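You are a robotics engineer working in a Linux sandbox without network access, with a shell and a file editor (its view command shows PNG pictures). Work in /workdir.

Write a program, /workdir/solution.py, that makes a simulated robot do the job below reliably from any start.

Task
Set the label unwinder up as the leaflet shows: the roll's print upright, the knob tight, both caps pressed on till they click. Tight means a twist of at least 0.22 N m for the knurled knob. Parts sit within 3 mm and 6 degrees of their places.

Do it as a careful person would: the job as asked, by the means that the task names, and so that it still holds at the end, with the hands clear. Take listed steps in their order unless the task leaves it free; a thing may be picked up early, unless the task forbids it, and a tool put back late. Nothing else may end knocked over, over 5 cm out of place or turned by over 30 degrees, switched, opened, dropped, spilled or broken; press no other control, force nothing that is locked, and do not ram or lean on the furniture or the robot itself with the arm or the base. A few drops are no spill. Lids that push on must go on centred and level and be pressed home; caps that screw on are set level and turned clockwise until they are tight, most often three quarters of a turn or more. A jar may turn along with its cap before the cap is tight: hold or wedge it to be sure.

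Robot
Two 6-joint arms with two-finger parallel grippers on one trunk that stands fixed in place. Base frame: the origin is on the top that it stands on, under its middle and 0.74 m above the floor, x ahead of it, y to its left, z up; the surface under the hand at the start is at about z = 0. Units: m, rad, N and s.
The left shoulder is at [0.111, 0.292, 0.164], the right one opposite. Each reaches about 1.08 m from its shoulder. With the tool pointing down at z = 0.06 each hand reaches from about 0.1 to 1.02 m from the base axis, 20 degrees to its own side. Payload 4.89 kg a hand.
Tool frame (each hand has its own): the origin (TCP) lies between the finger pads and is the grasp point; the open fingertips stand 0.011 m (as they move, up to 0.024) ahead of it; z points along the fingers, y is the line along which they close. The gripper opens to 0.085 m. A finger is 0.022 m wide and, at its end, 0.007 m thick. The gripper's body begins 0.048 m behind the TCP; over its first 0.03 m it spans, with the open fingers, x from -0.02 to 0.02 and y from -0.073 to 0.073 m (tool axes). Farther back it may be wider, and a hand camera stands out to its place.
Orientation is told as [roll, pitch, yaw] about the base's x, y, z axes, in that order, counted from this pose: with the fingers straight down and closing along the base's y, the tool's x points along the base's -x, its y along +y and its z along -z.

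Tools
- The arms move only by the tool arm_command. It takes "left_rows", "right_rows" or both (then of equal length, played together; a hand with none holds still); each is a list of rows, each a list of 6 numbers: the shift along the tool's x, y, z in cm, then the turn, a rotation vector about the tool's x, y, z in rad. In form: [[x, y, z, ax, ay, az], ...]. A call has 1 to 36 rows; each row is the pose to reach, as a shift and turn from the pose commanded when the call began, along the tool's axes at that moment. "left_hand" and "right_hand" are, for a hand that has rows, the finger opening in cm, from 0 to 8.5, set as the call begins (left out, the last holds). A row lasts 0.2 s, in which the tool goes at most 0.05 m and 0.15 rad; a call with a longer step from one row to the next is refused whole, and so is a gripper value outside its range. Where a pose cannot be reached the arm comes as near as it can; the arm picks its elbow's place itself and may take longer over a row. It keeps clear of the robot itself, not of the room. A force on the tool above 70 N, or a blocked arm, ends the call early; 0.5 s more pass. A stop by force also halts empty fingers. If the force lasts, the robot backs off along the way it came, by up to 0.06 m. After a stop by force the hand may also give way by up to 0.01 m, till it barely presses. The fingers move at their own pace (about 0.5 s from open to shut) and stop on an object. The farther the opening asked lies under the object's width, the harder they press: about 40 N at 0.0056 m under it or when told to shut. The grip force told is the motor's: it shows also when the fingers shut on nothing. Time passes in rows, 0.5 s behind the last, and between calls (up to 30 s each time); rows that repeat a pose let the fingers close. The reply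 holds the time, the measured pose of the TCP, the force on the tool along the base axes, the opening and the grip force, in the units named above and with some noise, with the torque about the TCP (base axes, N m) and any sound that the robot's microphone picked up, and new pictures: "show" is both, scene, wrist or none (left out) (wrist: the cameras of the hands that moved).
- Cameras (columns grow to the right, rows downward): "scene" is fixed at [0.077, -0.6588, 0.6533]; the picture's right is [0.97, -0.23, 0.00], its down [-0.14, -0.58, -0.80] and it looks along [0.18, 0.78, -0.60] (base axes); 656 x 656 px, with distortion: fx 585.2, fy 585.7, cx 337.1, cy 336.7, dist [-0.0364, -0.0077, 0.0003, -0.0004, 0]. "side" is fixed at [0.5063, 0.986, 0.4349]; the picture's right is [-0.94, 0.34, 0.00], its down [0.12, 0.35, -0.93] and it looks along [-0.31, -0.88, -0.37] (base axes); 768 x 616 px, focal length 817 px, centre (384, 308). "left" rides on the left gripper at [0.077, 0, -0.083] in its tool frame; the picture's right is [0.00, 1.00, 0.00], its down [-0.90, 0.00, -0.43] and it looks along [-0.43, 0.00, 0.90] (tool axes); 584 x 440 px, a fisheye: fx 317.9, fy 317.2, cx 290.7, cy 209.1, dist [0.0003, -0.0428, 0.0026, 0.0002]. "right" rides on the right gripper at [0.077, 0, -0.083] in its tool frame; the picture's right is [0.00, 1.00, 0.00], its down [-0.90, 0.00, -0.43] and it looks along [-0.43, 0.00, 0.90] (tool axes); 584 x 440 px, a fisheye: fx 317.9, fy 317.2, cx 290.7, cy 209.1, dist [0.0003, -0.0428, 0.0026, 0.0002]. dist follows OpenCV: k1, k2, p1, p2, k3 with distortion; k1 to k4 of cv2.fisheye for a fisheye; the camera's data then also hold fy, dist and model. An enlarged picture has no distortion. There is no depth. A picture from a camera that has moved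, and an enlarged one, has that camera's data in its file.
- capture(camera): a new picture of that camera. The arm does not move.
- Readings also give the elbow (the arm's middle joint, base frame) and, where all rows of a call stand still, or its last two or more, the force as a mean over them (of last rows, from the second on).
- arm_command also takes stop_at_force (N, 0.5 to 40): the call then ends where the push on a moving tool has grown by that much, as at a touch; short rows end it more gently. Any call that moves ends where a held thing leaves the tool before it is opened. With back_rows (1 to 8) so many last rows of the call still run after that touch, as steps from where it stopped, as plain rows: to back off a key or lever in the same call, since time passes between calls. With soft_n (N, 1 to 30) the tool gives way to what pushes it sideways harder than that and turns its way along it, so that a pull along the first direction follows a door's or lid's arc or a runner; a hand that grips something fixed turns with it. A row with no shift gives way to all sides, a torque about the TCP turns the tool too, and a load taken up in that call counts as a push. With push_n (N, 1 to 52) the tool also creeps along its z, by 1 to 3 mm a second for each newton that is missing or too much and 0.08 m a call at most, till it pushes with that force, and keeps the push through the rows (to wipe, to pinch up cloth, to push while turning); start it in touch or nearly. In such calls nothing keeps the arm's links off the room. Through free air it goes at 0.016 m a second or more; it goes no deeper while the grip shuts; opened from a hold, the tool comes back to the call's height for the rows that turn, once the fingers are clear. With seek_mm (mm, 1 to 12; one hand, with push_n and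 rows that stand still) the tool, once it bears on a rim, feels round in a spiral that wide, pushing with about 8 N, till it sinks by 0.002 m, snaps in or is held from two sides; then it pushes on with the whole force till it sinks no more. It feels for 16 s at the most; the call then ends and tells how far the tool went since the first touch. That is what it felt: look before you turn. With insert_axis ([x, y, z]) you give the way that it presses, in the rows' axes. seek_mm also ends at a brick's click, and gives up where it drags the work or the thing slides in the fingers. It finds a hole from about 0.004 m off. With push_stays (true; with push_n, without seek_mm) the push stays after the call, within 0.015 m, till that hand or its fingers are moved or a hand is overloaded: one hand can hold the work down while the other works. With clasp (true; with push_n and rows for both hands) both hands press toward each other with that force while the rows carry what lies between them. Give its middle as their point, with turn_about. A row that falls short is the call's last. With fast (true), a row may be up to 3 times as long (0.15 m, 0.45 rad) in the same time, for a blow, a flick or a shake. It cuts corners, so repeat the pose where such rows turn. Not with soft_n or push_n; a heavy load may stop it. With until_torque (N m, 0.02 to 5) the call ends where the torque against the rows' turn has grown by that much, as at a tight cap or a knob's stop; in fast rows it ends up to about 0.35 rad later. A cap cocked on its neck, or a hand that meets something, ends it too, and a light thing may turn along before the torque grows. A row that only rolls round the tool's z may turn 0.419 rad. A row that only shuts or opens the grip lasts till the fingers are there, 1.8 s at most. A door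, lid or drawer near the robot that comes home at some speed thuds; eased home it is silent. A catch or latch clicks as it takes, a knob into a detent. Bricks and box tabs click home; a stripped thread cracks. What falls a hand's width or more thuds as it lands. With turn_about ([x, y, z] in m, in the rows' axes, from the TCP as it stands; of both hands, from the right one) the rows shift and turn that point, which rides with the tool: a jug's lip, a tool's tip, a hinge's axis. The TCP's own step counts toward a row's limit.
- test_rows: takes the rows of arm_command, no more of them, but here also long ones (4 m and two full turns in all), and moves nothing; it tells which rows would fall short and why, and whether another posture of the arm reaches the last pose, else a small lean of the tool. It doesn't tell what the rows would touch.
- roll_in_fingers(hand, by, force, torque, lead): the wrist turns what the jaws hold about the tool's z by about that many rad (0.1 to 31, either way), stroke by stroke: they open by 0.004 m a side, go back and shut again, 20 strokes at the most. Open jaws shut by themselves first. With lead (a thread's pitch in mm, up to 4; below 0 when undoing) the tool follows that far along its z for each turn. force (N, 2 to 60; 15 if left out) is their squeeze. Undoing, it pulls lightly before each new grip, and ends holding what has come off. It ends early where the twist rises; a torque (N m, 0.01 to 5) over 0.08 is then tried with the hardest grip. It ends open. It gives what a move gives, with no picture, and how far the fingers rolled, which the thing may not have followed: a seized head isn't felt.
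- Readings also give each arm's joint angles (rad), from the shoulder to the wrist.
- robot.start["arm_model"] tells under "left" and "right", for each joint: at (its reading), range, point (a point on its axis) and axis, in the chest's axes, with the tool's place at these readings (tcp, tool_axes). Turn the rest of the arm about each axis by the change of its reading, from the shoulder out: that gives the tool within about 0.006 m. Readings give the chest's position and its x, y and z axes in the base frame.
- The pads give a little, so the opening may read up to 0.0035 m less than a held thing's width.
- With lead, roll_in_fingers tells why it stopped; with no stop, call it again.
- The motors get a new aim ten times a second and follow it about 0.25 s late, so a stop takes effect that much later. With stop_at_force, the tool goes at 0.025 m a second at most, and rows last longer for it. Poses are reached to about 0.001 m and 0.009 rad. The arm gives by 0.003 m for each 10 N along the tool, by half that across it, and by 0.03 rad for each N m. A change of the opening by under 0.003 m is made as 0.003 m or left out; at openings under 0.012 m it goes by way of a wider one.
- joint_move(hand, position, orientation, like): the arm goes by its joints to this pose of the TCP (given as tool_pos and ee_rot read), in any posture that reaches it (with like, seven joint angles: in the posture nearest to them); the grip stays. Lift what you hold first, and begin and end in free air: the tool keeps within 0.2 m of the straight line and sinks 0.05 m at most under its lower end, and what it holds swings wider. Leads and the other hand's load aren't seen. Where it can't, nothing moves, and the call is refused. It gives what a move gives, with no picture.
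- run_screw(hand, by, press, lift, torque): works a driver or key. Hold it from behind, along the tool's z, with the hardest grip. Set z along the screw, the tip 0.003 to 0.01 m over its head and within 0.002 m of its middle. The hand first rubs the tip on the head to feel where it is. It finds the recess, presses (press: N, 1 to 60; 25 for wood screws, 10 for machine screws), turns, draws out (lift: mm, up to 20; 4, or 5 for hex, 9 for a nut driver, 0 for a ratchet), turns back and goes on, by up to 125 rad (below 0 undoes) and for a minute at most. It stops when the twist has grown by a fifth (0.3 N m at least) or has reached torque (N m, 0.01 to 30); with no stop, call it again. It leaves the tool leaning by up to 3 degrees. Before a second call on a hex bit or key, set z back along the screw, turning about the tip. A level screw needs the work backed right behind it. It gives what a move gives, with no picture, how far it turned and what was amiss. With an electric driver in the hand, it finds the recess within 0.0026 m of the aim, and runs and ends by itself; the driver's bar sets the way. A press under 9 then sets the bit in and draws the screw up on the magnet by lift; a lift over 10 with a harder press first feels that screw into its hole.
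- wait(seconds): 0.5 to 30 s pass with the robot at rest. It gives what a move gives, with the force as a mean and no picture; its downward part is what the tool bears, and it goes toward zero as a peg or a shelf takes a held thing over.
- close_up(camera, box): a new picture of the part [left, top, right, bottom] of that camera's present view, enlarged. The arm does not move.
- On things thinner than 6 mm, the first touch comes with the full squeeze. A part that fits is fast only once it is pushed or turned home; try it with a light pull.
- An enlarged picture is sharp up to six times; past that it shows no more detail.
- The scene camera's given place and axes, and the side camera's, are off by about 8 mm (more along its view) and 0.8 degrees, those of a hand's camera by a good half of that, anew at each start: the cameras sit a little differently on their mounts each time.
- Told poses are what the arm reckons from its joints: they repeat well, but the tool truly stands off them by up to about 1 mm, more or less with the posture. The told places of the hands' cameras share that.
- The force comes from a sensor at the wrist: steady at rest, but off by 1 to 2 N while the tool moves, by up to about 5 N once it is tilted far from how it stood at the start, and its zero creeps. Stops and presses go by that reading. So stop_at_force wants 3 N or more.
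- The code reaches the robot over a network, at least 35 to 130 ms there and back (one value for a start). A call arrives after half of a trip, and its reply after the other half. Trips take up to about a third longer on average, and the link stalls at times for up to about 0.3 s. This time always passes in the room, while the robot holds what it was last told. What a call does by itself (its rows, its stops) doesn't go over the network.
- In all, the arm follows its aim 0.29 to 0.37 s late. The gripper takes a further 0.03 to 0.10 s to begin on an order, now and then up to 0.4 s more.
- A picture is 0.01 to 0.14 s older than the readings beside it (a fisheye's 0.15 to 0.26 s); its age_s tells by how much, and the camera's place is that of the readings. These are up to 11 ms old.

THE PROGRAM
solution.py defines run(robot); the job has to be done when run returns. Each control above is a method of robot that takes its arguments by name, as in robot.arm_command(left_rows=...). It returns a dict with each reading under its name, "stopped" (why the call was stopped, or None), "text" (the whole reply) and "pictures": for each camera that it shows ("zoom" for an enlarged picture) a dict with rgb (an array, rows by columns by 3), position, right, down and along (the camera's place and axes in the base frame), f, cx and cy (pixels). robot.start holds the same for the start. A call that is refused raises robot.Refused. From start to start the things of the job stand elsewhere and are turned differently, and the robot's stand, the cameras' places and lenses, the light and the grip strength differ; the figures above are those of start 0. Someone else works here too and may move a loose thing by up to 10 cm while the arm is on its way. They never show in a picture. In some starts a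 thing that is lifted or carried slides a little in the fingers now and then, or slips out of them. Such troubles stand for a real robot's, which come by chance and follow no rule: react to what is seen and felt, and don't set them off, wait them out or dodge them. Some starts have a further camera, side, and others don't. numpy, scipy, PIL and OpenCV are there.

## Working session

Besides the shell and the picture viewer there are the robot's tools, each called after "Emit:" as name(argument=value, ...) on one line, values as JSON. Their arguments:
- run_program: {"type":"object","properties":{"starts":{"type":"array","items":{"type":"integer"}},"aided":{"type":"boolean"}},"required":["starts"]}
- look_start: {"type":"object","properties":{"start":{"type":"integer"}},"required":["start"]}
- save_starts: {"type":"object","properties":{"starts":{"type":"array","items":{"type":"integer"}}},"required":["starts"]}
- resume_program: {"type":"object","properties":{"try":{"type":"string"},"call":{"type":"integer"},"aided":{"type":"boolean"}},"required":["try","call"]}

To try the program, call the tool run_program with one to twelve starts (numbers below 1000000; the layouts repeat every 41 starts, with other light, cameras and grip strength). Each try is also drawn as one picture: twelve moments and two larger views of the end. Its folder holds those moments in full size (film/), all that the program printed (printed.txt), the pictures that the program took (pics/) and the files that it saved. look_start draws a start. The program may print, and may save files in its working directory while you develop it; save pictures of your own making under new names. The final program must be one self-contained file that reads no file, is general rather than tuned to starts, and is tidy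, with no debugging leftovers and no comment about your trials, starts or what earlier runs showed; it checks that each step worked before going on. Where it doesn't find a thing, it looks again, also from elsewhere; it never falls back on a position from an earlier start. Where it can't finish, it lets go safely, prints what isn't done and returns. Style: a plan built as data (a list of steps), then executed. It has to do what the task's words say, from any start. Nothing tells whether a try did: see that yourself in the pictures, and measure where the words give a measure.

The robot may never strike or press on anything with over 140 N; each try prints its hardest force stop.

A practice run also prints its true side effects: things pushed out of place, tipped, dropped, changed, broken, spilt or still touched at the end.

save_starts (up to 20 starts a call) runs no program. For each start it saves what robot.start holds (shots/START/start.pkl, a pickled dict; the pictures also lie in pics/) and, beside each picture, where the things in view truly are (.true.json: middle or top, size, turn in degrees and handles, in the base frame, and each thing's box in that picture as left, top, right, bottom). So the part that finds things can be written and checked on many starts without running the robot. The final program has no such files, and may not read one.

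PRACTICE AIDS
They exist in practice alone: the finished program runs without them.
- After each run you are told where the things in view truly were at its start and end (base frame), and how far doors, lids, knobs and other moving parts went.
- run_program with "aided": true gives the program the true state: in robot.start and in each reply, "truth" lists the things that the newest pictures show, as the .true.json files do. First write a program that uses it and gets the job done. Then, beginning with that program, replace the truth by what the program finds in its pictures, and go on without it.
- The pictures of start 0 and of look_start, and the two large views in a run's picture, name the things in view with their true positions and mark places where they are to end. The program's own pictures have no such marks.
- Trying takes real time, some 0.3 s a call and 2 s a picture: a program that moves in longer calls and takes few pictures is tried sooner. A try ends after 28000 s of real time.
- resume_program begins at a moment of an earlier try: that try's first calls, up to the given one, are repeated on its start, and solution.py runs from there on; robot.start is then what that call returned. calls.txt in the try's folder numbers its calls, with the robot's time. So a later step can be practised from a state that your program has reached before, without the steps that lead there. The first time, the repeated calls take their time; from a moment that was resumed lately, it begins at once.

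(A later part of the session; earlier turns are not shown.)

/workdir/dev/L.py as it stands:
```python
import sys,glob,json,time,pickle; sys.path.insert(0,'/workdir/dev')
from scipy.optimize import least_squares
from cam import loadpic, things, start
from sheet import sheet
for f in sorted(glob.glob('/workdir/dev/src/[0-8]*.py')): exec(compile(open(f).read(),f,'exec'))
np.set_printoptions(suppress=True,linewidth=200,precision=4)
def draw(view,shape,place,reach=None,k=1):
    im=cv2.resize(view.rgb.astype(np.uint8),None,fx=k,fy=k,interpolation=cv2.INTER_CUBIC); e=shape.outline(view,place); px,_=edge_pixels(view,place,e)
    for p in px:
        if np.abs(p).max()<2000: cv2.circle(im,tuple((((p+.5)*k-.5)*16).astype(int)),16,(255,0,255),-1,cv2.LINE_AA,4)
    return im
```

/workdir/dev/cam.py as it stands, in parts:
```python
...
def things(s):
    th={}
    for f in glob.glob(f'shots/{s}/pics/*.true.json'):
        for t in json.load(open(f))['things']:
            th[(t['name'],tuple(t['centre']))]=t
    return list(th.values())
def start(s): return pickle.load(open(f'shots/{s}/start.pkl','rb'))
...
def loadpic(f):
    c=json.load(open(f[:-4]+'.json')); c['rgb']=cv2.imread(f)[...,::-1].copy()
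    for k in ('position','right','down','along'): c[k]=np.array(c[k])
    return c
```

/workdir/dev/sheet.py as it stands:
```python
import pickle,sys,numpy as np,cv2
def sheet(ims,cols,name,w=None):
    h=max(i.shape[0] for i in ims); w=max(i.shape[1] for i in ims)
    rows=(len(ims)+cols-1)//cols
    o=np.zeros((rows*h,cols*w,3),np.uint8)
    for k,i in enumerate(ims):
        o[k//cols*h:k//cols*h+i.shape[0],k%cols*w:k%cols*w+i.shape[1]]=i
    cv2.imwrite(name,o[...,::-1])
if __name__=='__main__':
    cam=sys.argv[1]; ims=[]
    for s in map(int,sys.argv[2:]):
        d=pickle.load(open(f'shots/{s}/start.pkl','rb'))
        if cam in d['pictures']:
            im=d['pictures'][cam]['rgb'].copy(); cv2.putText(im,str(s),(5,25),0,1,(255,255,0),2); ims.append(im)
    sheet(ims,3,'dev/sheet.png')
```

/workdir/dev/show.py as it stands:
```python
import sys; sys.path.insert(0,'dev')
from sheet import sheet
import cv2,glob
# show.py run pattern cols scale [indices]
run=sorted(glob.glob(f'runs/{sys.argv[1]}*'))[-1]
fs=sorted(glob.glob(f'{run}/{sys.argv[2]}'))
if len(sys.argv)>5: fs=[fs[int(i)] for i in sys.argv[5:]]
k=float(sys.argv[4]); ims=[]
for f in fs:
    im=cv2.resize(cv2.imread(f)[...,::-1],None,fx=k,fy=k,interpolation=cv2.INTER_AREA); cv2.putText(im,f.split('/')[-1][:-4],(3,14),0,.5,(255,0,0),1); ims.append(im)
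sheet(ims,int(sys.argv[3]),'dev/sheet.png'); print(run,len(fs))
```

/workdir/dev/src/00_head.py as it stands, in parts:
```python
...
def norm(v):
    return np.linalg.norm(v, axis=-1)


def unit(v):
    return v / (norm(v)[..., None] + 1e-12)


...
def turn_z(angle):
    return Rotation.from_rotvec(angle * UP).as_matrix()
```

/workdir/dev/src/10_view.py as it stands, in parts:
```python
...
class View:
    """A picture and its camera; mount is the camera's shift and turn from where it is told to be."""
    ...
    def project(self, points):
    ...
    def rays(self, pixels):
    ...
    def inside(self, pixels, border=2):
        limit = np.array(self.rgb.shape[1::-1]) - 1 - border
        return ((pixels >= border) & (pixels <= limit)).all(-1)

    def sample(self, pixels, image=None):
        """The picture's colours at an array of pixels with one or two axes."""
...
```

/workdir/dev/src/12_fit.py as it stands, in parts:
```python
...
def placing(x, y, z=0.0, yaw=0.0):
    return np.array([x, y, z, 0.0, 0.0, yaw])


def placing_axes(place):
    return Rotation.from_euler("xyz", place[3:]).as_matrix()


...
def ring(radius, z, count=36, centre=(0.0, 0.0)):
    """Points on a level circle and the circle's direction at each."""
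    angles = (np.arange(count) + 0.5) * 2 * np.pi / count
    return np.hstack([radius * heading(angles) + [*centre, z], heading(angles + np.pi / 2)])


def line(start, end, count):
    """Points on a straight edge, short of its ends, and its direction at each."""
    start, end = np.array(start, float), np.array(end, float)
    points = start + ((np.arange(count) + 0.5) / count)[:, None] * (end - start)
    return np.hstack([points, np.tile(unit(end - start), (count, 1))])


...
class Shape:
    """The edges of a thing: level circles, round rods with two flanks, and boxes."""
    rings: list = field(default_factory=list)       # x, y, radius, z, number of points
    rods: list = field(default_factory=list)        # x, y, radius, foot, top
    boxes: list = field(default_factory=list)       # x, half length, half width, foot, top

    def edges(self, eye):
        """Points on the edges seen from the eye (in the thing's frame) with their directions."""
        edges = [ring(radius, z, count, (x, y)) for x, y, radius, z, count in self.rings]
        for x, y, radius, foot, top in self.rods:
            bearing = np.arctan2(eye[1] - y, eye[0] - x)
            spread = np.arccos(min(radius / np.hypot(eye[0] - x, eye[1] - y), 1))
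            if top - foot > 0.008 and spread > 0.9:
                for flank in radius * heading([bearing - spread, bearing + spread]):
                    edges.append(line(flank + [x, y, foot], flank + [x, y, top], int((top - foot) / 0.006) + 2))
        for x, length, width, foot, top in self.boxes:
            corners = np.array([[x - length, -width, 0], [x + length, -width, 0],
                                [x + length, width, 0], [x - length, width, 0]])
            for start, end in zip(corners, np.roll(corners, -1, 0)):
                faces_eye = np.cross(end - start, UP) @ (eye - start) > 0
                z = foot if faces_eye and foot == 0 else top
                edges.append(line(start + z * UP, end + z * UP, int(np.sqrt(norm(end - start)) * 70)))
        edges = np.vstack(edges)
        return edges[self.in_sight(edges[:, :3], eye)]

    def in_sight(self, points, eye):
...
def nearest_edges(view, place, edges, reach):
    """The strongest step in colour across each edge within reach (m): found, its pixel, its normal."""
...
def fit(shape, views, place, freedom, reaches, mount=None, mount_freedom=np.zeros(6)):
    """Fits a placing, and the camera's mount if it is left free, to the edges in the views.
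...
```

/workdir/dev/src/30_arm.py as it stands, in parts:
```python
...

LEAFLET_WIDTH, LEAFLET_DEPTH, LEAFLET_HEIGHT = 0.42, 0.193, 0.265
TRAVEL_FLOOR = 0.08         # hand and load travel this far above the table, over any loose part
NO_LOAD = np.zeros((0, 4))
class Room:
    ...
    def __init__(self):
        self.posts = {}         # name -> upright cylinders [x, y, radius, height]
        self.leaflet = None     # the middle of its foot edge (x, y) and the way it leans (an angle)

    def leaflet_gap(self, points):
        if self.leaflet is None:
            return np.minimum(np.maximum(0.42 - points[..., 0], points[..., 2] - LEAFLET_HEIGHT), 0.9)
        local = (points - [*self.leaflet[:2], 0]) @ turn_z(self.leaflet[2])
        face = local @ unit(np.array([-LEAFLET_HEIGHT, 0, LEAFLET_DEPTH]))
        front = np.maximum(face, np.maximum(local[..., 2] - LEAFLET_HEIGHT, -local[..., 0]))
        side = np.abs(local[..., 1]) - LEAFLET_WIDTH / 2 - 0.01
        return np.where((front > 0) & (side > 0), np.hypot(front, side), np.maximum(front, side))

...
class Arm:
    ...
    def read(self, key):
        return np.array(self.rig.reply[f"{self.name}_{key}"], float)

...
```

Emit:
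run_program(starts=[0,1,2,3,4,8,11,12,15,22], aided=true)

```text
start 0: the program ran to its end; ended at 52 s after 41 calls; force stops 0; side effects: none; picture: runs/008_start0/film.png
truly, at the start (base frame, m): hub flange middle [0.144, 0.11, 0.025], turned -95.0 degrees; basil label roll middle [0.249, 0.262, 0.023], turned 13.0 degrees; cover flange middle [0.459, 0.399, 0.009], turned -129.0 degrees; guide roller middle [0.314, -0.133, 0.025], turned -171.0 degrees; guide roller middle [0.479, 0.079, 0.025], turned 1.0 degrees; peel plate middle [0.424, -0.141, 0.036], turned -77.0 degrees; knurled knob middle [0.298, 0.458, 0.009], turned -140.0 degrees; retaining cap middle [0.199, -0.006, 0.008], turned -132.0 degrees; retaining cap middle [0.5, -0.201, 0.008], turned 179.0 degrees; leaflet middle [0.632, 0.089, 0.133], turned -90.0 degrees; plate stand middle [0.424, -0.141, 0.008], turned -77.0 degrees
truly, at the end (base frame, m): hub flange middle [0.144, 0.11, 0.025], turned -95.0 degrees; basil label roll middle [0.249, 0.262, 0.023], turned 13.0 degrees; cover flange middle [0.459, 0.399, 0.009], turned -129.0 degrees; guide roller middle [0.314, -0.133, 0.025], turned -171.0 degrees; guide roller middle [0.479, 0.079, 0.025], turned 1.0 degrees; peel plate middle [0.424, -0.141, 0.036], turned -77.0 degrees; knurled knob middle [0.298, 0.458, 0.009], turned -140.0 degrees; retaining cap middle [0.199, -0.006, 0.008], turned -132.0 degrees; retaining cap middle [0.5, -0.201, 0.008], turned 179.0 degrees

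start 1: the program ran to its end; ended at 51 s after 41 calls; force stops 0; side effects: none; picture: runs/008_start1/film.png
truly, at the start (base frame, m): hub flange middle [0.061, 0.21, 0.025], turned 46.0 degrees; basil label roll middle [0.384, 0.348, 0.023], turned -122.0 degrees; cover flange middle [0.256, 0.334, 0.009], turned -152.0 degrees; guide roller middle [0.227, -0.148, 0.025], turned -160.0 degrees; guide roller middle [0.387, 0.008, 0.025], turned -82.0 degrees; peel plate middle [0.296, -0.136, 0.036], turned -122.0 degrees; knurled knob middle [0.139, 0.092, 0.009], turned 72.0 degrees; retaining cap middle [0.426, -0.235, 0.008], turned 46.0 degrees; retaining cap middle [0.106, -0.047, 0.008], turned -125.0 degrees; leaflet middle [0.566, 0.222, 0.133], turned -86.0 degrees; plate stand middle [0.296, -0.136, 0.008], turned -122.0 degrees
truly, at the end (base frame, m): hub flange middle [0.061, 0.21, 0.025], turned 46.0 degrees; basil label roll middle [0.384, 0.348, 0.023], turned -122.0 degrees; cover flange middle [0.256, 0.334, 0.009], turned -152.0 degrees; guide roller middle [0.227, -0.148, 0.025], turned -160.0 degrees; guide roller middle [0.387, 0.008, 0.025], turned -82.0 degrees; peel plate middle [0.296, -0.136, 0.036], turned -122.0 degrees; knurled knob middle [0.139, 0.092, 0.009], turned 72.0 degrees; retaining cap middle [0.426, -0.235, 0.008], turned 46.0 degrees; retaining cap middle [0.106, -0.047, 0.008], turned -125.0 degrees

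start 2: the program ran to its end; ended at 53 s after 41 calls; force stops 0; side effects: none; picture: runs/008_start2/film.png
truly, at the start (base frame, m): hub flange middle [0.136, 0.043, 0.025], turned 170.0 degrees; basil label roll middle [0.219, 0.259, 0.023], turned -48.0 degrees; cover flange middle [0.569, 0.384, 0.009], turned -36.0 degrees; guide roller middle [0.283, -0.134, 0.025], turned -5.0 degrees; guide roller middle [0.358, -0.166, 0.025], turned 85.0 degrees; peel plate middle [0.449, -0.189, 0.036], turned -98.0 degrees; knurled knob middle [0.323, 0.326, 0.009], turned -65.0 degrees; retaining cap middle [0.443, -0.068, 0.008], turned 102.0 degrees; retaining cap middle [0.467, 0.02, 0.008], turned -24.0 degrees; leaflet middle [0.609, 0.053, 0.133], turned -88.0 degrees; plate stand middle [0.449, -0.189, 0.008], turned -98.0 degrees; thick roller middle [0.31, -0.342, 0.03], turned -90.0 degrees
truly, at the end (base frame, m): hub flange middle [0.136, 0.043, 0.025], turned 170.0 degrees; basil label roll middle [0.219, 0.259, 0.023], turned -48.0 degrees; cover flange middle [0.569, 0.384, 0.009], turned -36.0 degrees; guide roller middle [0.283, -0.134, 0.025], turned -5.0 degrees; guide roller middle [0.358, -0.166, 0.025], turned 85.0 degrees; peel plate middle [0.449, -0.189, 0.036], turned -98.0 degrees; knurled knob middle [0.323, 0.326, 0.009], turned -65.0 degrees; retaining cap middle [0.443, -0.068, 0.008], turned 102.0 degrees; retaining cap middle [0.467, 0.02, 0.008], turned -24.0 degrees

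start 3: the program ran to its end; ended at 54 s after 41 calls; force stops 0; side effects: none; picture: runs/008_start3/film.png
truly, at the start (base frame, m): hub flange middle [0.114, 0.272, 0.025], turned 178.0 degrees; basil label roll middle [0.199, 0.145, 0.023], turned -116.0 degrees; cover flange middle [0.331, 0.222, 0.009], turned -96.0 degrees; guide roller middle [0.272, -0.151, 0.025], turned 51.0 degrees; guide roller middle [0.313, -0.284, 0.025], turned -3.0 degrees; peel plate middle [0.398, -0.215, 0.036], turned -69.0 degrees; knurled knob middle [0.287, 0.422, 0.009], turned -72.0 degrees; retaining cap middle [0.215, -0.258, 0.008], turned -23.0 degrees; retaining cap middle [0.208, -0.106, 0.008], turned -122.0 degrees; leaflet middle [0.611, 0.127, 0.133], turned -93.0 degrees; plate stand middle [0.398, -0.215, 0.008], turned -69.0 degrees
truly, at the end (base frame, m): hub flange middle [0.114, 0.272, 0.025], turned 178.0 degrees; basil label roll middle [0.199, 0.145, 0.023], turned -116.0 degrees; cover flange middle [0.331, 0.222, 0.009], turned -96.0 degrees; guide roller middle [0.272, -0.151, 0.025], turned 51.0 degrees; guide roller middle [0.313, -0.284, 0.025], turned -3.0 degrees; peel plate middle [0.398, -0.215, 0.036], turned -69.0 degrees; knurled knob middle [0.287, 0.422, 0.009], turned -72.0 degrees; retaining cap middle [0.215, -0.258, 0.008], turned -23.0 degrees; retaining cap middle [0.208, -0.106, 0.008], turned -122.0 degrees

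start 4: the program ran to its end; ended at 51 s after 41 calls; force stops 0; side effects: none; picture: runs/008_start4/film.png
truly, at the start (base frame, m): hub flange middle [0.205, 0.367, 0.025], turned 165.0 degrees; basil label roll middle [0.185, 0.523, 0.023], turned 22.0 degrees; cover flange middle [0.438, 0.365, 0.009], turned -99.0 degrees; guide roller middle [0.377, -0.059, 0.025], turned 9.0 degrees; guide roller middle [0.203, 0.14, 0.025], turned 90.0 degrees; peel plate middle [0.446, -0.046, 0.036], turned -121.0 degrees; knurled knob middle [0.318, 0.452, 0.009], turned -11.0 degrees; retaining cap middle [0.54, -0.084, 0.008], turned 30.0 degrees; retaining cap middle [0.366, -0.11, 0.008], turned -101.0 degrees; plate stand middle [0.446, -0.046, 0.008], turned -121.0 degrees; thick roller middle [0.31, -0.242, 0.03], turned -90.0 degrees; leaflet middle [0.625, 0.239, 0.133], turned -90.0 degrees
truly, at the end (base frame, m): hub flange middle [0.205, 0.367, 0.025], turned 165.0 degrees; basil label roll middle [0.185, 0.523, 0.023], turned 22.0 degrees; cover flange middle [0.438, 0.365, 0.009], turned -99.0 degrees; guide roller middle [0.377, -0.059, 0.025], turned 9.0 degrees; guide roller middle [0.203, 0.14, 0.025], turned 90.0 degrees; peel plate middle [0.446, -0.046, 0.036], turned -121.0 degrees; knurled knob middle [0.318, 0.452, 0.009], turned -11.0 degrees; retaining cap middle [0.54, -0.084, 0.008], turned 30.0 degrees; retaining cap middle [0.366, -0.11, 0.008], turned -101.0 degrees

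start 8: the program ran to its end; ended at 56 s after 41 calls; force stops 0; side effects: none; picture: runs/008_start8/film.png
truly, at the start (base frame, m): hub flange middle [0.183, 0.615, 0.025], turned -120.0 degrees; basil label roll middle [0.126, 0.755, 0.023], turned 0.0 degrees; cover flange middle [0.195, 0.426, 0.009], turned 170.0 degrees; guide roller middle [0.115, 0.281, 0.025], turned 150.0 degrees; guide roller middle [0.22, 0.227, 0.025], turned 82.0 degrees; peel plate middle [0.312, 0.183, 0.036], turned -76.0 degrees; knurled knob middle [0.413, 0.794, 0.009], turned 167.0 degrees; retaining cap middle [0.447, 0.429, 0.008], turned 73.0 degrees; retaining cap middle [0.444, 0.301, 0.008], turned 166.0 degrees; thumb nut middle [0.435, -0.015, 0.009], turned -90.0 degrees; thick roller middle [0.31, 0.058, 0.03], turned -90.0 degrees; thinnest roller middle [0.31, 0.0, 0.03], turned -90.0 degrees; thumb nut middle [0.435, -0.095, 0.009], turned -90.0 degrees; thickest roller middle [0.31, -0.058, 0.03], turned -90.0 degrees; roller rack middle [0.31, -0.03, 0.017], turned -90.0 degrees; thin roller middle [0.31, -0.116, 0.03], turned -90.0 degrees
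truly, at the end (base frame, m): hub flange middle [0.183, 0.615, 0.025], turned -120.0 degrees; basil label roll middle [0.126, 0.755, 0.023], turned 0.0 degrees; cover flange middle [0.195, 0.426, 0.009], turned 170.0 degrees; guide roller middle [0.115, 0.281, 0.025], turned 150.0 degrees; guide roller middle [0.22, 0.227, 0.025], turned 82.0 degrees; peel plate middle [0.312, 0.183, 0.036], turned -76.0 degrees; knurled knob middle [0.413, 0.794, 0.009], turned 167.0 degrees; retaining cap middle [0.447, 0.429, 0.008], turned 73.0 degrees; retaining cap middle [0.444, 0.301, 0.008], turned 166.0 degrees

start 11: the program ran to its end; ended at 52 s after 41 calls; force stops 0; side effects: none; picture: runs/008_start11/film.png
truly, at the start (base frame, m): hub flange middle [0.146, 0.258, 0.025], turned 147.0 degrees; basil label roll middle [0.337, 0.221, 0.023], turned -105.0 degrees; cover flange middle [0.403, 0.361, 0.009], turned 164.0 degrees; guide roller middle [0.043, -0.077, 0.025], turned 172.0 degrees; guide roller middle [0.129, -0.069, 0.025], turned 32.0 degrees; peel plate middle [0.376, -0.189, 0.036], turned -119.0 degrees; knurled knob middle [0.262, 0.361, 0.009], turned -130.0 degrees; retaining cap middle [0.412, -0.082, 0.008], turned -51.0 degrees; retaining cap middle [0.279, -0.179, 0.008], turned -140.0 degrees; leaflet middle [0.56, 0.067, 0.133], turned -88.0 degrees; plate stand middle [0.376, -0.189, 0.008], turned -119.0 degrees
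truly, at the end (base frame, m): hub flange middle [0.146, 0.258, 0.025], turned 147.0 degrees; basil label roll middle [0.337, 0.221, 0.023], turned -105.0 degrees; cover flange middle [0.403, 0.361, 0.009], turned 164.0 degrees; guide roller middle [0.043, -0.077, 0.025], turned 172.0 degrees; guide roller middle [0.129, -0.069, 0.025], turned 32.0 degrees; peel plate middle [0.376, -0.189, 0.036], turned -119.0 degrees; knurled knob middle [0.262, 0.361, 0.009], turned -130.0 degrees; retaining cap middle [0.412, -0.082, 0.008], turned -51.0 degrees; retaining cap middle [0.279, -0.179, 0.008], turned -140.0 degrees

start 12: the program ran to its end; ended at 53 s after 41 calls; force stops 0; side effects: none; picture: runs/008_start12/film.png
truly, at the start (base frame, m): hub flange middle [0.243, 0.264, 0.025], turned -82.0 degrees; basil label roll middle [0.067, 0.17, 0.023], turned -30.0 degrees; cover flange middle [0.298, 0.414, 0.009], turned -166.0 degrees; guide roller middle [0.181, -0.062, 0.025], turned -1.0 degrees; guide roller middle [0.202, -0.257, 0.025], turned -169.0 degrees; peel plate middle [0.412, -0.263, 0.036], turned -78.0 degrees; knurled knob middle [0.096, 0.075, 0.009], turned -77.0 degrees; retaining cap middle [0.077, 0.001, 0.008], turned 104.0 degrees; retaining cap middle [0.231, -0.202, 0.008], turned 12.0 degrees; leaflet middle [0.528, 0.034, 0.133], turned -79.0 degrees; plate stand middle [0.412, -0.263, 0.008], turned -78.0 degrees
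truly, at the end (base frame, m): hub flange middle [0.243, 0.264, 0.025], turned -82.0 degrees; basil label roll middle [0.067, 0.17, 0.023], turned -30.0 degrees; cover flange middle [0.298, 0.414, 0.009], turned -166.0 degrees; guide roller middle [0.181, -0.062, 0.025], turned -1.0 degrees; guide roller middle [0.202, -0.257, 0.025], turned -169.0 degrees; peel plate middle [0.412, -0.263, 0.036], turned -78.0 degrees; knurled knob middle [0.096, 0.075, 0.009], turned -77.0 degrees; retaining cap middle [0.077, 0.001, 0.008], turned 104.0 degrees; retaining cap middle [0.231, -0.202, 0.008], turned 12.0 degrees

start 15: the program ran to its end; ended at 52 s after 41 calls; force stops 0; side effects: none; picture: runs/008_start15/film.png
truly, at the start (base frame, m): hub flange middle [0.362, 0.55, 0.025], turned 34.0 degrees; basil label roll middle [0.24, 0.597, 0.023], turned -22.0 degrees; cover flange middle [0.173, 0.73, 0.009], turned -154.0 degrees; guide roller middle [0.286, 0.024, 0.025], turned -79.0 degrees; guide roller middle [0.128, 0.231, 0.025], turned -11.0 degrees; peel plate middle [0.348, 0.102, 0.036], turned -102.0 degrees; knurled knob middle [0.278, 0.743, 0.009], turned 159.0 degrees; retaining cap middle [0.14, 0.314, 0.008], turned -2.0 degrees; retaining cap middle [0.407, 0.226, 0.008], turned -150.0 degrees; plate stand middle [0.348, 0.102, 0.008], turned -102.0 degrees; thick roller middle [0.26, -0.092, 0.03], turned -90.0 degrees; thinnest roller middle [0.26, -0.15, 0.03], turned -90.0 degrees; thumb nut middle [0.385, -0.165, 0.009], turned -90.0 degrees; thickest roller middle [0.26, -0.208, 0.03], turned -90.0 degrees; roller rack middle [0.26, -0.18, 0.017], turned -90.0 degrees
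truly, at the end (base frame, m): hub flange middle [0.362, 0.55, 0.025], turned 34.0 degrees; basil label roll middle [0.24, 0.597, 0.023], turned -22.0 degrees; cover flange middle [0.173, 0.73, 0.009], turned -154.0 degrees; guide roller middle [0.286, 0.024, 0.025], turned -79.0 degrees; guide roller middle [0.128, 0.231, 0.025], turned -11.0 degrees; peel plate middle [0.348, 0.102, 0.036], turned -102.0 degrees; knurled knob middle [0.278, 0.743, 0.009], turned 159.0 degrees; retaining cap middle [0.14, 0.314, 0.008], turned -2.0 degrees; retaining cap middle [0.407, 0.226, 0.008], turned -150.0 degrees

start 22: the program ran to its end; ended at 54 s after 41 calls; force stops 0; side effects: none; picture: runs/008_start22/film.png
truly, at the start (base frame, m): hub flange middle [0.118, 0.176, 0.025], turned 6.0 degrees; basil label roll middle [0.216, 0.344, 0.023], turned 34.0 degrees; cover flange middle [0.345, 0.272, 0.009], turned -72.0 degrees; guide roller middle [0.095, -0.293, 0.025], turned 66.0 degrees; guide roller middle [0.394, -0.179, 0.025], turned -132.0 degrees; peel plate middle [0.268, -0.232, 0.036], turned -86.0 degrees; knurled knob middle [0.133, 0.296, 0.009], turned -51.0 degrees; retaining cap middle [0.098, -0.021, 0.008], turned 148.0 degrees; retaining cap middle [0.464, -0.234, 0.008], turned 63.0 degrees; leaflet middle [0.568, 0.086, 0.133], turned -93.0 degrees; plate stand middle [0.268, -0.232, 0.008], turned -86.0 degrees
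truly, at the end (base frame, m): hub flange middle [0.118, 0.176, 0.025], turned 6.0 degrees; basil label roll middle [0.216, 0.344, 0.023], turned 34.0 degrees; cover flange middle [0.345, 0.272, 0.009], turned -72.0 degrees; guide roller middle [0.095, -0.293, 0.025], turned 66.0 degrees; guide roller middle [0.394, -0.179, 0.025], turned -132.0 degrees; peel plate middle [0.268, -0.232, 0.036], turned -86.0 degrees; knurled knob middle [0.133, 0.296, 0.009], turned -51.0 degrees; retaining cap middle [0.098, -0.021, 0.008], turned 148.0 degrees; retaining cap middle [0.464, -0.234, 0.008], turned 63.0 degrees
```

```bash
cd /workdir; python3 dev/show.py 008_start8 'pics/0[0-9][0-9]_[lr]*.png' 4 .75 2 3 4 5 6 7 8 9 10 11 12
```

```text
runs/008_start8 11
```

View /workdir/dev/sheet.png

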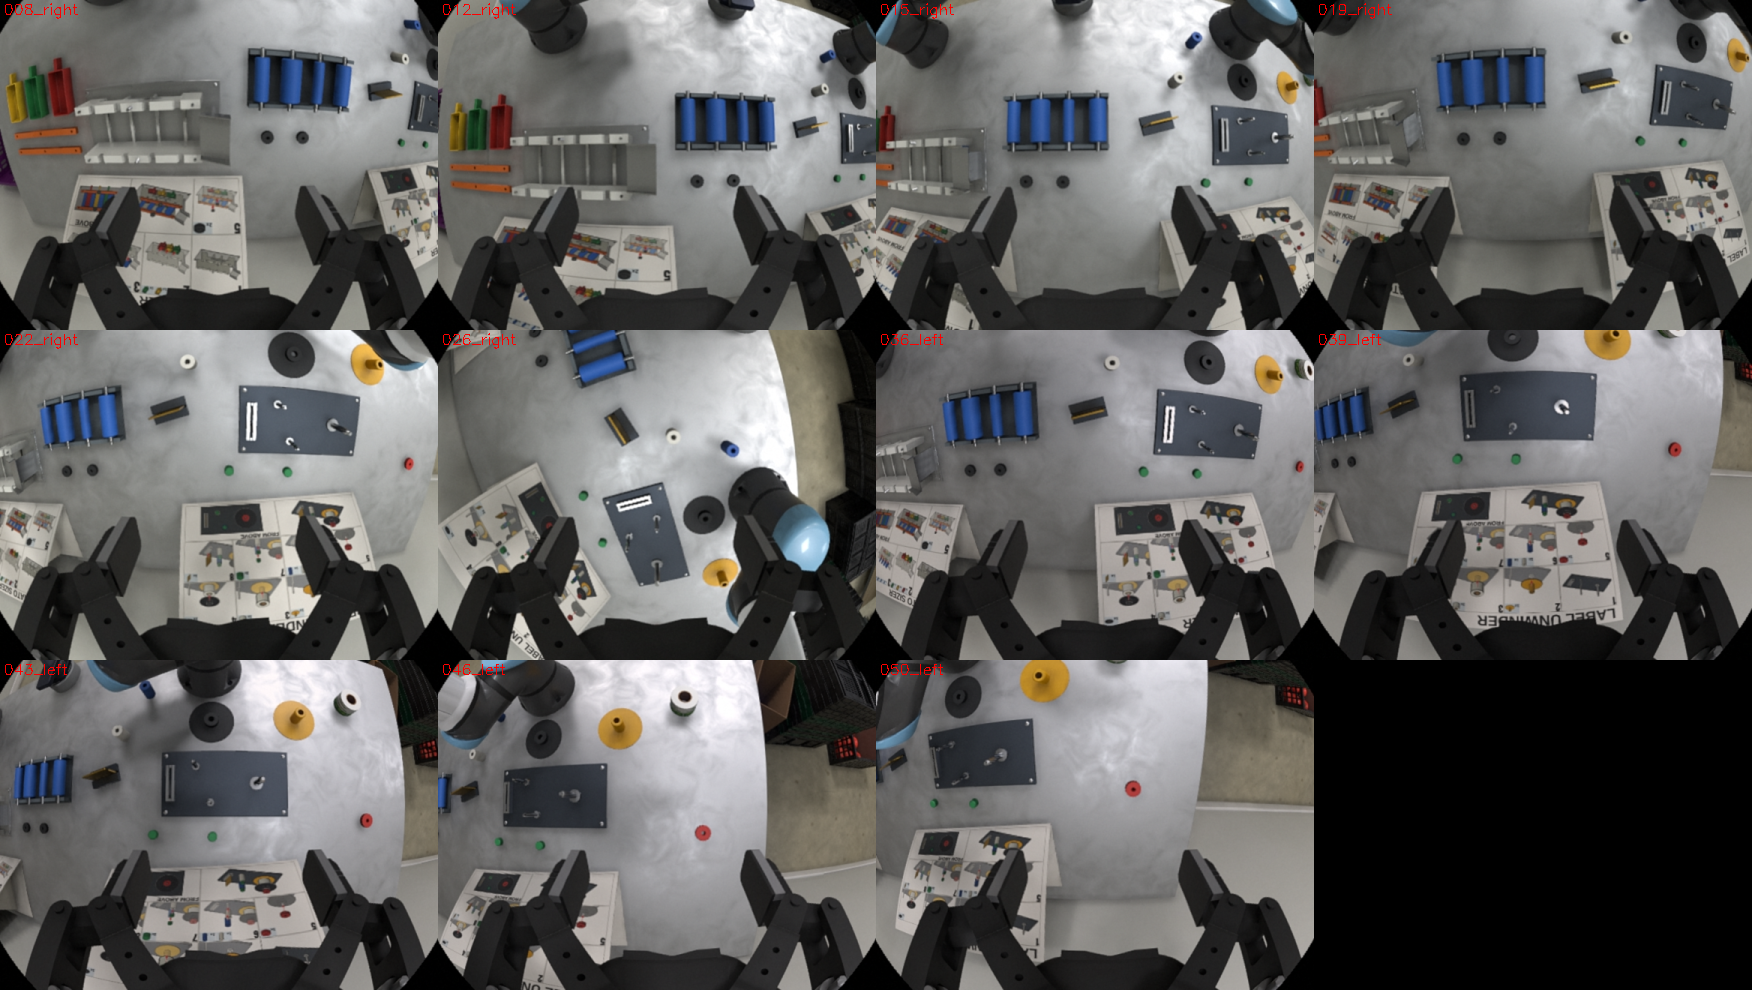

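```bash
cd /workdir; cat > dev/t6.py <<'E'
from L import *
import collections
S={'hub flange':(.035,.003),'cover flange':(.035,.003),'basil label roll':(.022,.046),'knurled knob':(.011,.017),'retaining cap':(.003,.016),'guide roller':(.009,.05)}
D=collections.defaultdict(list); WB=[]
def add(v,th):
    ref=np.median(v.rgb[:250].reshape(-1,3),0); WB.append(np.r_[ref/ref.mean(),ref.mean()])
    for t in th:
        if t['name'] in S:
            r,z=S[t['name']]; c=np.array([*t['centre'][:2],z]); 
            px=v.project(ring(r,z,12,c[:2])[:,:3])
            if not v.inside(px,15).all() or px[:,1].max()>245 or (v.position-c)[2]/norm(v.position-c)<.75: continue
            col=np.median(v.sample(px),0); out=np.percentile(v.sample(v.project(ring(t['size'][0]/2+.04,0,24,c[:2])[:,:3])).mean(1),70)
            hsv=cv2.cvtColor((col/ref*ref.mean())[None,None].astype(np.float32),cv2.COLOR_RGB2HSV)[0,0]
            n=t['name']
            if n=='guide roller': n+=' blue' if hsv[1]>.3 else ' white'
            D[n].append([(hsv[0]+60)%360-60,hsv[1],hsv[2]/out,hsv[2]/ref.mean()])
for s in range(40):
    for h in('left','right'): add(View(start(s)['pictures'][h]),things(s))
for d in glob.glob('runs/008_*'):
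    for f in glob.glob(d+'/pics/*_[lr]*.png'): add(View(loadpic(f)),things(int(d.split('start')[1])))
print(np.percentile(WB,[0,5,50,95,100],axis=0).T)
for k,v in D.items(): print(k,len(v)); print(np.percentile(v,[0,3,10,50,90,97,100],axis=0).T.round(2))
E
python3 dev/t6.py; python3 -c "
import cv2,glob,sys
sys.path.insert(0,'dev')
from sheet import sheet
sheet([cv2.resize(cv2.imread(sorted(glob.glob(f'runs/008_start{s}/pics/*right.png'))[3])[:300,:,::-1],None,fx=.8,fy=.8) for s in (1,2,3,4,11,12,15,22,0)],3,'dev/sheet.png')"
```

```text
[[  0.9231   0.9551   1.0355   1.1063   1.1453]
 [  0.988    0.9972   1.0156   1.0395   1.0478]
 [  0.812    0.8631   0.946    1.0318   1.0794]
 [ 79.6667  97.6333 120.6667 149.     173.6667]]
cover flange 90
[[169.11 177.42 210.32 224.63 233.42 237.29 261.77]
 [  0.     0.02   0.03   0.1    0.17   0.18   0.2 ]
 [  0.24   0.28   0.3    0.34   0.37   0.39   0.43]
 [  0.28   0.33   0.36   0.47   0.57   0.66   0.8 ]]
guide roller white 65
[[-40.82 -26.78  25.53  52.22 228.54 247.67 265.77]
 [  0.     0.01   0.01   0.03   0.08   0.1    0.3 ]
 [  0.66   0.72   0.88   1.07   1.52   1.59   1.72]
 [  0.79   0.85   0.99   1.5    1.7    1.76   1.83]]
retaining cap 126
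[[135.58 136.33 138.34 141.66 151.72 192.7  219.6 ]
 [  0.02   0.03   0.11   0.49   0.6    0.61   0.65]
 [  0.26   0.44   0.55   0.82   0.98   1.02   1.08]
 [  0.39   0.6    0.75   0.97   1.12   1.31   1.65]]
basil label roll 71
[[-56.8   22.41 192.74 224.85 235.73 253.13 268.76]
 [  0.01   0.01   0.01   0.06   0.12   0.15   0.17]
 [  0.79   0.81   0.9    1.13   1.39   1.48   1.67]
 [  1.02   1.28   1.38   1.65   1.97   2.05   2.22]]
hub flange 54
[[36.27 36.76 37.95 40.31 43.18 43.46 91.6 ]
 [ 0.11  0.44  0.57  0.72  0.83  0.86  0.86]
 [ 0.43  0.71  0.79  0.96  1.26  1.4   1.4 ]
 [ 0.54  1.11  1.17  1.51  1.74  1.82  1.87]]
guide roller blue 53
[[198.44 209.91 218.13 220.36 222.3  225.67 229.94]
 [  0.42   0.43   0.52   0.6    0.67   0.69   0.7 ]
 [  0.42   0.5    0.64   0.89   1.14   1.29   1.36]
 [  0.72   0.76   0.84   1.15   1.26   1.34   1.49]]
knurled knob 76
[[-32.36  -9.57  -4.65  -0.75   1.04   1.58   2.07]
 [  0.05   0.35   0.44   0.58   0.67   0.7    0.72]
 [  0.48   0.62   0.72   0.87   1.02   1.15   1.18]
 [  0.82   0.93   1.06   1.29   1.48   1.54   1.65]]
```

View /workdir/dev/sheet.png

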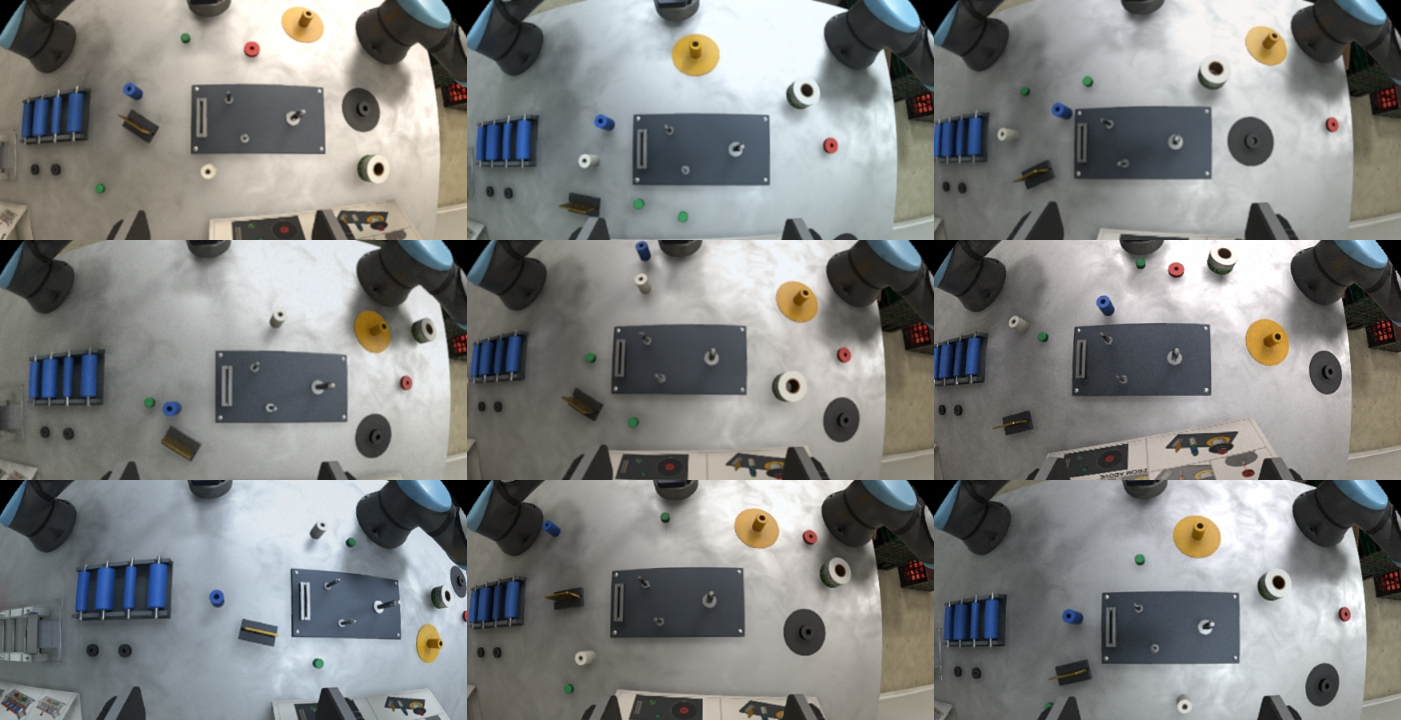

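```bash
cd /workdir; cat > dev/t7.py <<'E'
from L import *
m=np.array([-0.0017,-0.0009,0.0054,0.0021,0.0019,0.004])
ims=[]
for f in ['runs/003_start0/pics/005_zoom.png']:
    v=View(loadpic(f),m)
    u,w=np.meshgrid(np.arange(.23,-.23,-.0005),np.arange(.2,-.02,-.0005))
    up=unit(np.array([.188,0,.265]))
    P=np.array([.5355,.089,0])+u[...,None]*[0,1,0]+w[...,None]*up
    im=v.sample(v.project(P)).astype(np.uint8)
    for k in range(-20,21,5): cv2.putText(im,str(k),(int((.23-k/100)*2000)-5,432),0,.4,(255,0,0)); cv2.line(im,(int((.23-k/100)*2000),410),(int((.23-k/100)*2000),420),(255,0,0))
    ims.append(im)
sheet(ims,1,'dev/sheet.png')
# triangulate a few board points
A=View(loadpic('runs/003_start0/pics/005_zoom.png'),m); B=View(loadpic('runs/003_start0/pics/000_right.png'),m)
def tri(a,b):
    ra,rb=A.rays(a),B.rays(b); t=np.linalg.lstsq(np.c_[ra,-rb],B.position-A.position,rcond=None)[0]; return (A.position+ra*t[0]+B.position+rb*t[1])/2
f=lambda x,y:(583-(x-584),583-(y-584))
print(tri(f(943,863),(364,137)),tri(f(1076,903),(241,116)),tri(f(1040,833),(276,159)),tri(f(1093,637),(225,348)))
E
python3 dev/t7.py
cat > dev/t8.py <<'E'
from L import *
m=np.array([-0.0017,-0.0009,0.0054,0.0021,0.0019,0.004])
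def free_rings(views,xy,rings,fixed,rods):
    x=np.array(rings,float)*1e-3; p=placing(*xy); 
    for reach in (.002,.001,.0006,.0004,.0003,.0003):
        S=Shape([(0,0,r,z,48) for r,z in x],rods)
        if reach>=.001:
            p,_,q=fit(S,views,p,[.005,.005,0,0,0,0],[reach*1.5,reach,reach/2]); continue
        M=[]
        for v in views:
            for i,(r,z) in enumerate(x):
                e=ring(r,z,48); e=e[S.in_sight(e[:,:3],v.position-p[:3])]; f,px,ac=nearest_edges(v,p,e,reach)
                M.append((v,i,unit(e[f,:3]*[1,1,0]),px[f],ac[f]*norm(p[:3]-v.position)/v.picture['f']))
        def res(c):
            xx=x+c[2:].reshape(-1,2)*1e-3
            o=[((v.project(d*xx[i,0]+[p[0]+c[0]*1e-3,p[1]+c[1]*1e-3,xx[i,1]])-px)*ac).sum(1)/1e-4 for v,i,d,px,ac in M]
            return np.r_[np.concatenate(o),c*.3,c[3+2*fixed]*100]
        c=least_squares(res,np.zeros(2+x.size),loss='soft_l1').x; p[:2]+=c[:2]*1e-3; x=x+c[2:].reshape(-1,2)*1e-3
    print(p[:2],(x*1000).round(2).tolist(),[len(k[2]) for k in M])
    return draw(views[0],Shape([(0,0,r,z,48) for r,z in x],rods),p)
if __name__=='__main__':
    Z=lambda n:[View(loadpic(f'runs/006_start0/pics/{n}_zoom.png'),m)]
    ims=[free_rings(Z('033'),(.144,.11),[(50,3),(10.3,50),(6.4,49)],1,[(0,0,.012,.003,.047)]),
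    free_rings(Z('040'),(.249,.262),[(29,46),(15,46),(13,46),(29,0)],0,[(0,0,.0285,0,.044)]),
    free_rings(Z('054'),(.479,.079),[(12,50),(13,49),(5.7,50),(4.5,48.8),(13,1)],0,[(0,0,.0125,0,.047)]),
    free_rings(Z('061'),(.199,-.006),[(8,16),(10,14),(10,0)],0,[(0,0,.0095,0,.012)])]
    sheet(ims,2,'dev/sheet2.png')
E
python3 dev/t8.py
```

```text
[0.5569 0.0214 0.0458] [ 0.5394 -0.1237 -0.0008] [ 0.5757 -0.0773  0.0712] [ 0.671  -0.1123  0.2378]
[0.1435 0.1107] [[50.13, 2.46], [10.46, 50.0], [6.6, 49.6]] [48, 48, 48]
[0.2478 0.2624] [[29.05, 46.0], [15.07, 46.17], [12.95, 45.57], [29.3, 2.58]] [46, 48, 48, 22]
[0.478  0.0799] [[12.43, 50.0], [13.02, 49.22], [5.79, 50.0], [4.55, 48.79], [13.01, 0.6]] [45, 48, 47, 48, 26]
[ 0.1985 -0.0052] [[8.03, 16.0], [10.04, 13.92], [10.04, 0.23]] [48, 48, 26]
```

View /workdir/dev/sheet.png

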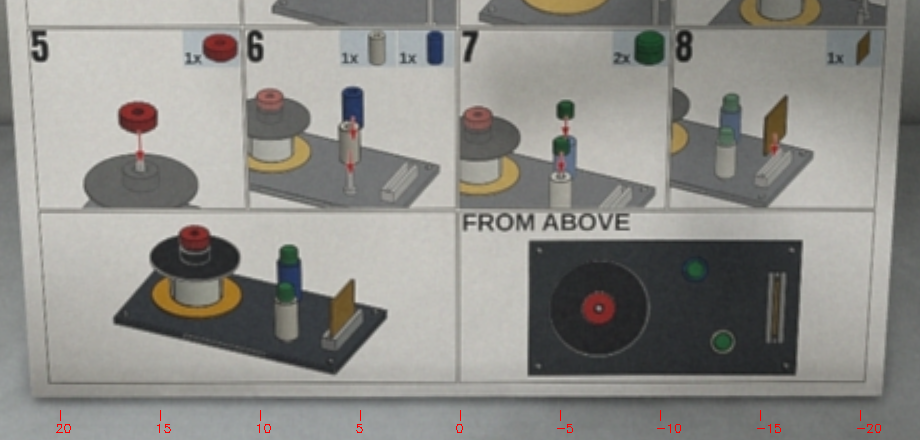

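View /workdir/dev/sheet2.png

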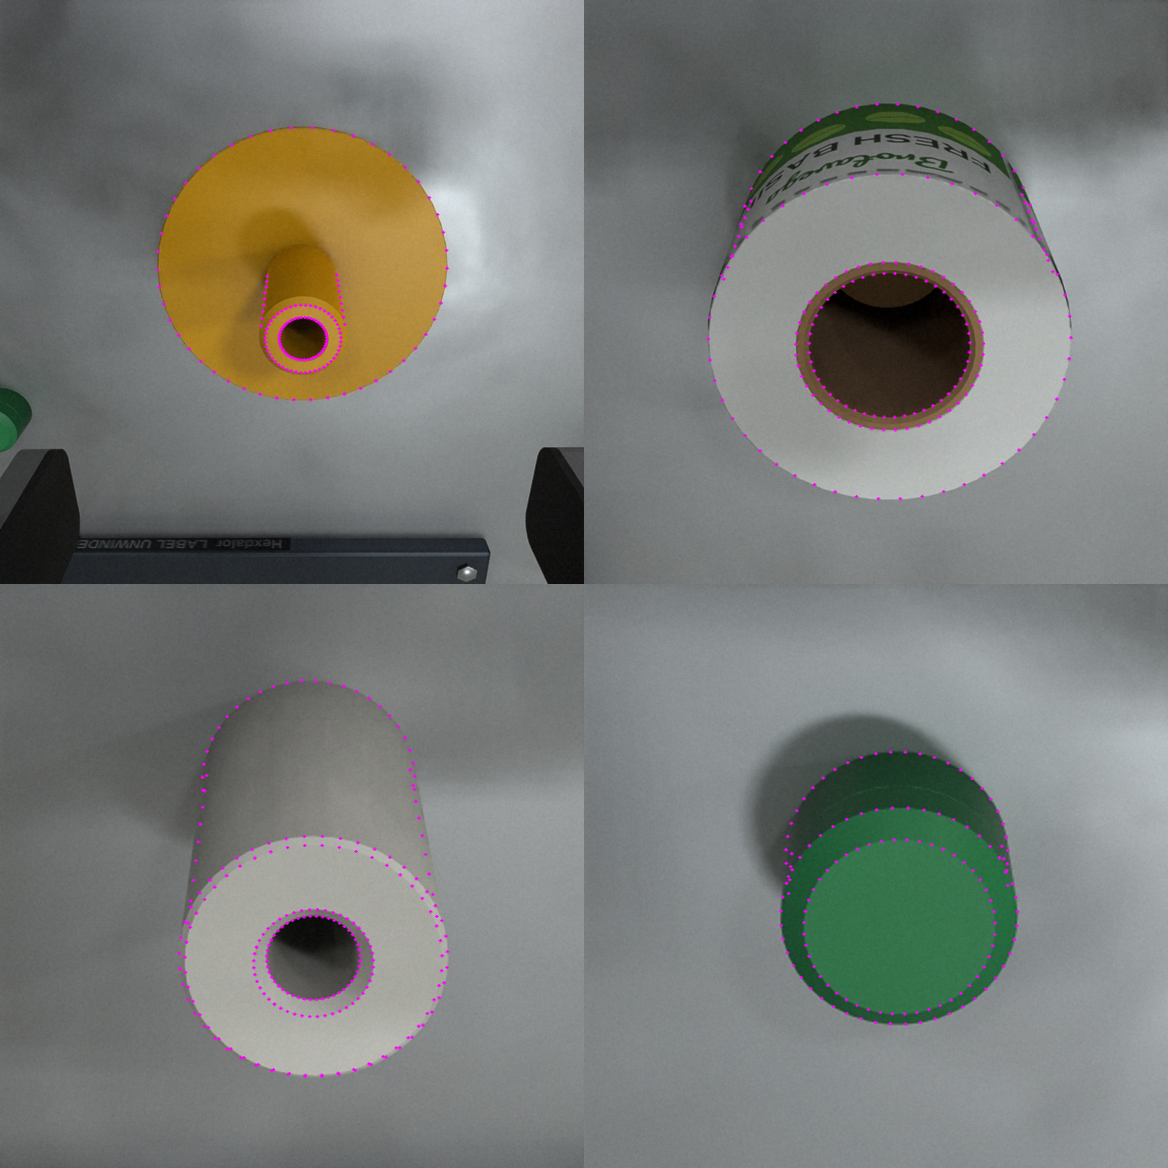

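```bash
cd /workdir; python3 - <<'E'
import sys; sys.path.insert(0,'dev')
from L import *
m=np.array([-0.0017,-0.0009,0.0054,0.0021,0.0019,0.004])
A=View(loadpic('runs/003_start0/pics/005_zoom.png'),m)
f=lambda x,y:(583-(x-584),583-(y-584))
up=np.array([np.sin(.49),0,np.cos(.49)]); n=np.array([-np.cos(.49),0,np.sin(.49)]); o=np.array([.537,.089,0])
for p in [(910,833),(1040,833),(1035,894),(910,894),(943,863),(1076,904),(680,906),(680,820),(1078,818),(877,820),(877,730)]:
    r=A.rays(f(*p)); P=A.position+r*((o-A.position)@n)/(r@n); print(p,np.array([(P-o)[1],(P-o)@up]))
E
python3 - <<'E'
p='/workdir/dev/src/12_fit.py'; s=open(p).read()
s=s.replace('''"""The edges of a thing: level circles, round rods with two flanks, and boxes."""''','''"""The edges of a thing: level circles, round rods with two flanks, boxes and straight lines."""''')
s=s.replace('''    boxes: list = field(default_factory=list)       # x, half length, half width, foot, top
''','''    boxes: list = field(default_factory=list)       # x, half length, half width, foot, top
    lines: list = field(default_factory=list)       # start, end, number of points
''')
s=s.replace('''for x, y, radius, z, count in self.rings]
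''','''for x, y, radius, z, count in self.rings]
        edges += [line(*entry) for entry in self.lines]
''')
open(p,'w').write(s)
p='/workdir/dev/src/30_arm.py'; s=open(p).read()
s=s.replace("LEAFLET_WIDTH, LEAFLET_DEPTH, LEAFLET_HEIGHT = 0.42, 0.193, 0.265\n","")
s=s.replace("unit(np.array([-LEAFLET_HEIGHT, 0, LEAFLET_DEPTH]))","[-np.cos(LEAFLET_LEAN), 0, np.sin(LEAFLET_LEAN)]")
s=s.replace("""(points - [*self.leaflet[:2], 0]) @ turn_z(self.leaflet[2])""","""(points - self.leaflet[:3]) @ placing_axes(self.leaflet)""")
s=s.replace("# the middle of its foot edge (x, y) and the way it leans (an angle)","# the placing of the middle of its foot edge")
open(p,'w').write(s)
E
```

```text
(910, 833) [-0.033   0.0816]
(1040, 833) [-0.1663  0.0811]
(1035, 894) [-0.1671  0.0122]
(910, 894) [-0.034   0.0127]
(943, 863) [-0.0679  0.0482]
(1076, 904) [-0.2121  0.0002]
(680, 906) [ 0.2126 -0.0006]
(680, 820) [0.2013 0.0965]
(1078, 818) [-0.2035  0.0971]
(877, 820) [0.0008 0.0957]
(877, 730) [0.0004 0.1871]
```

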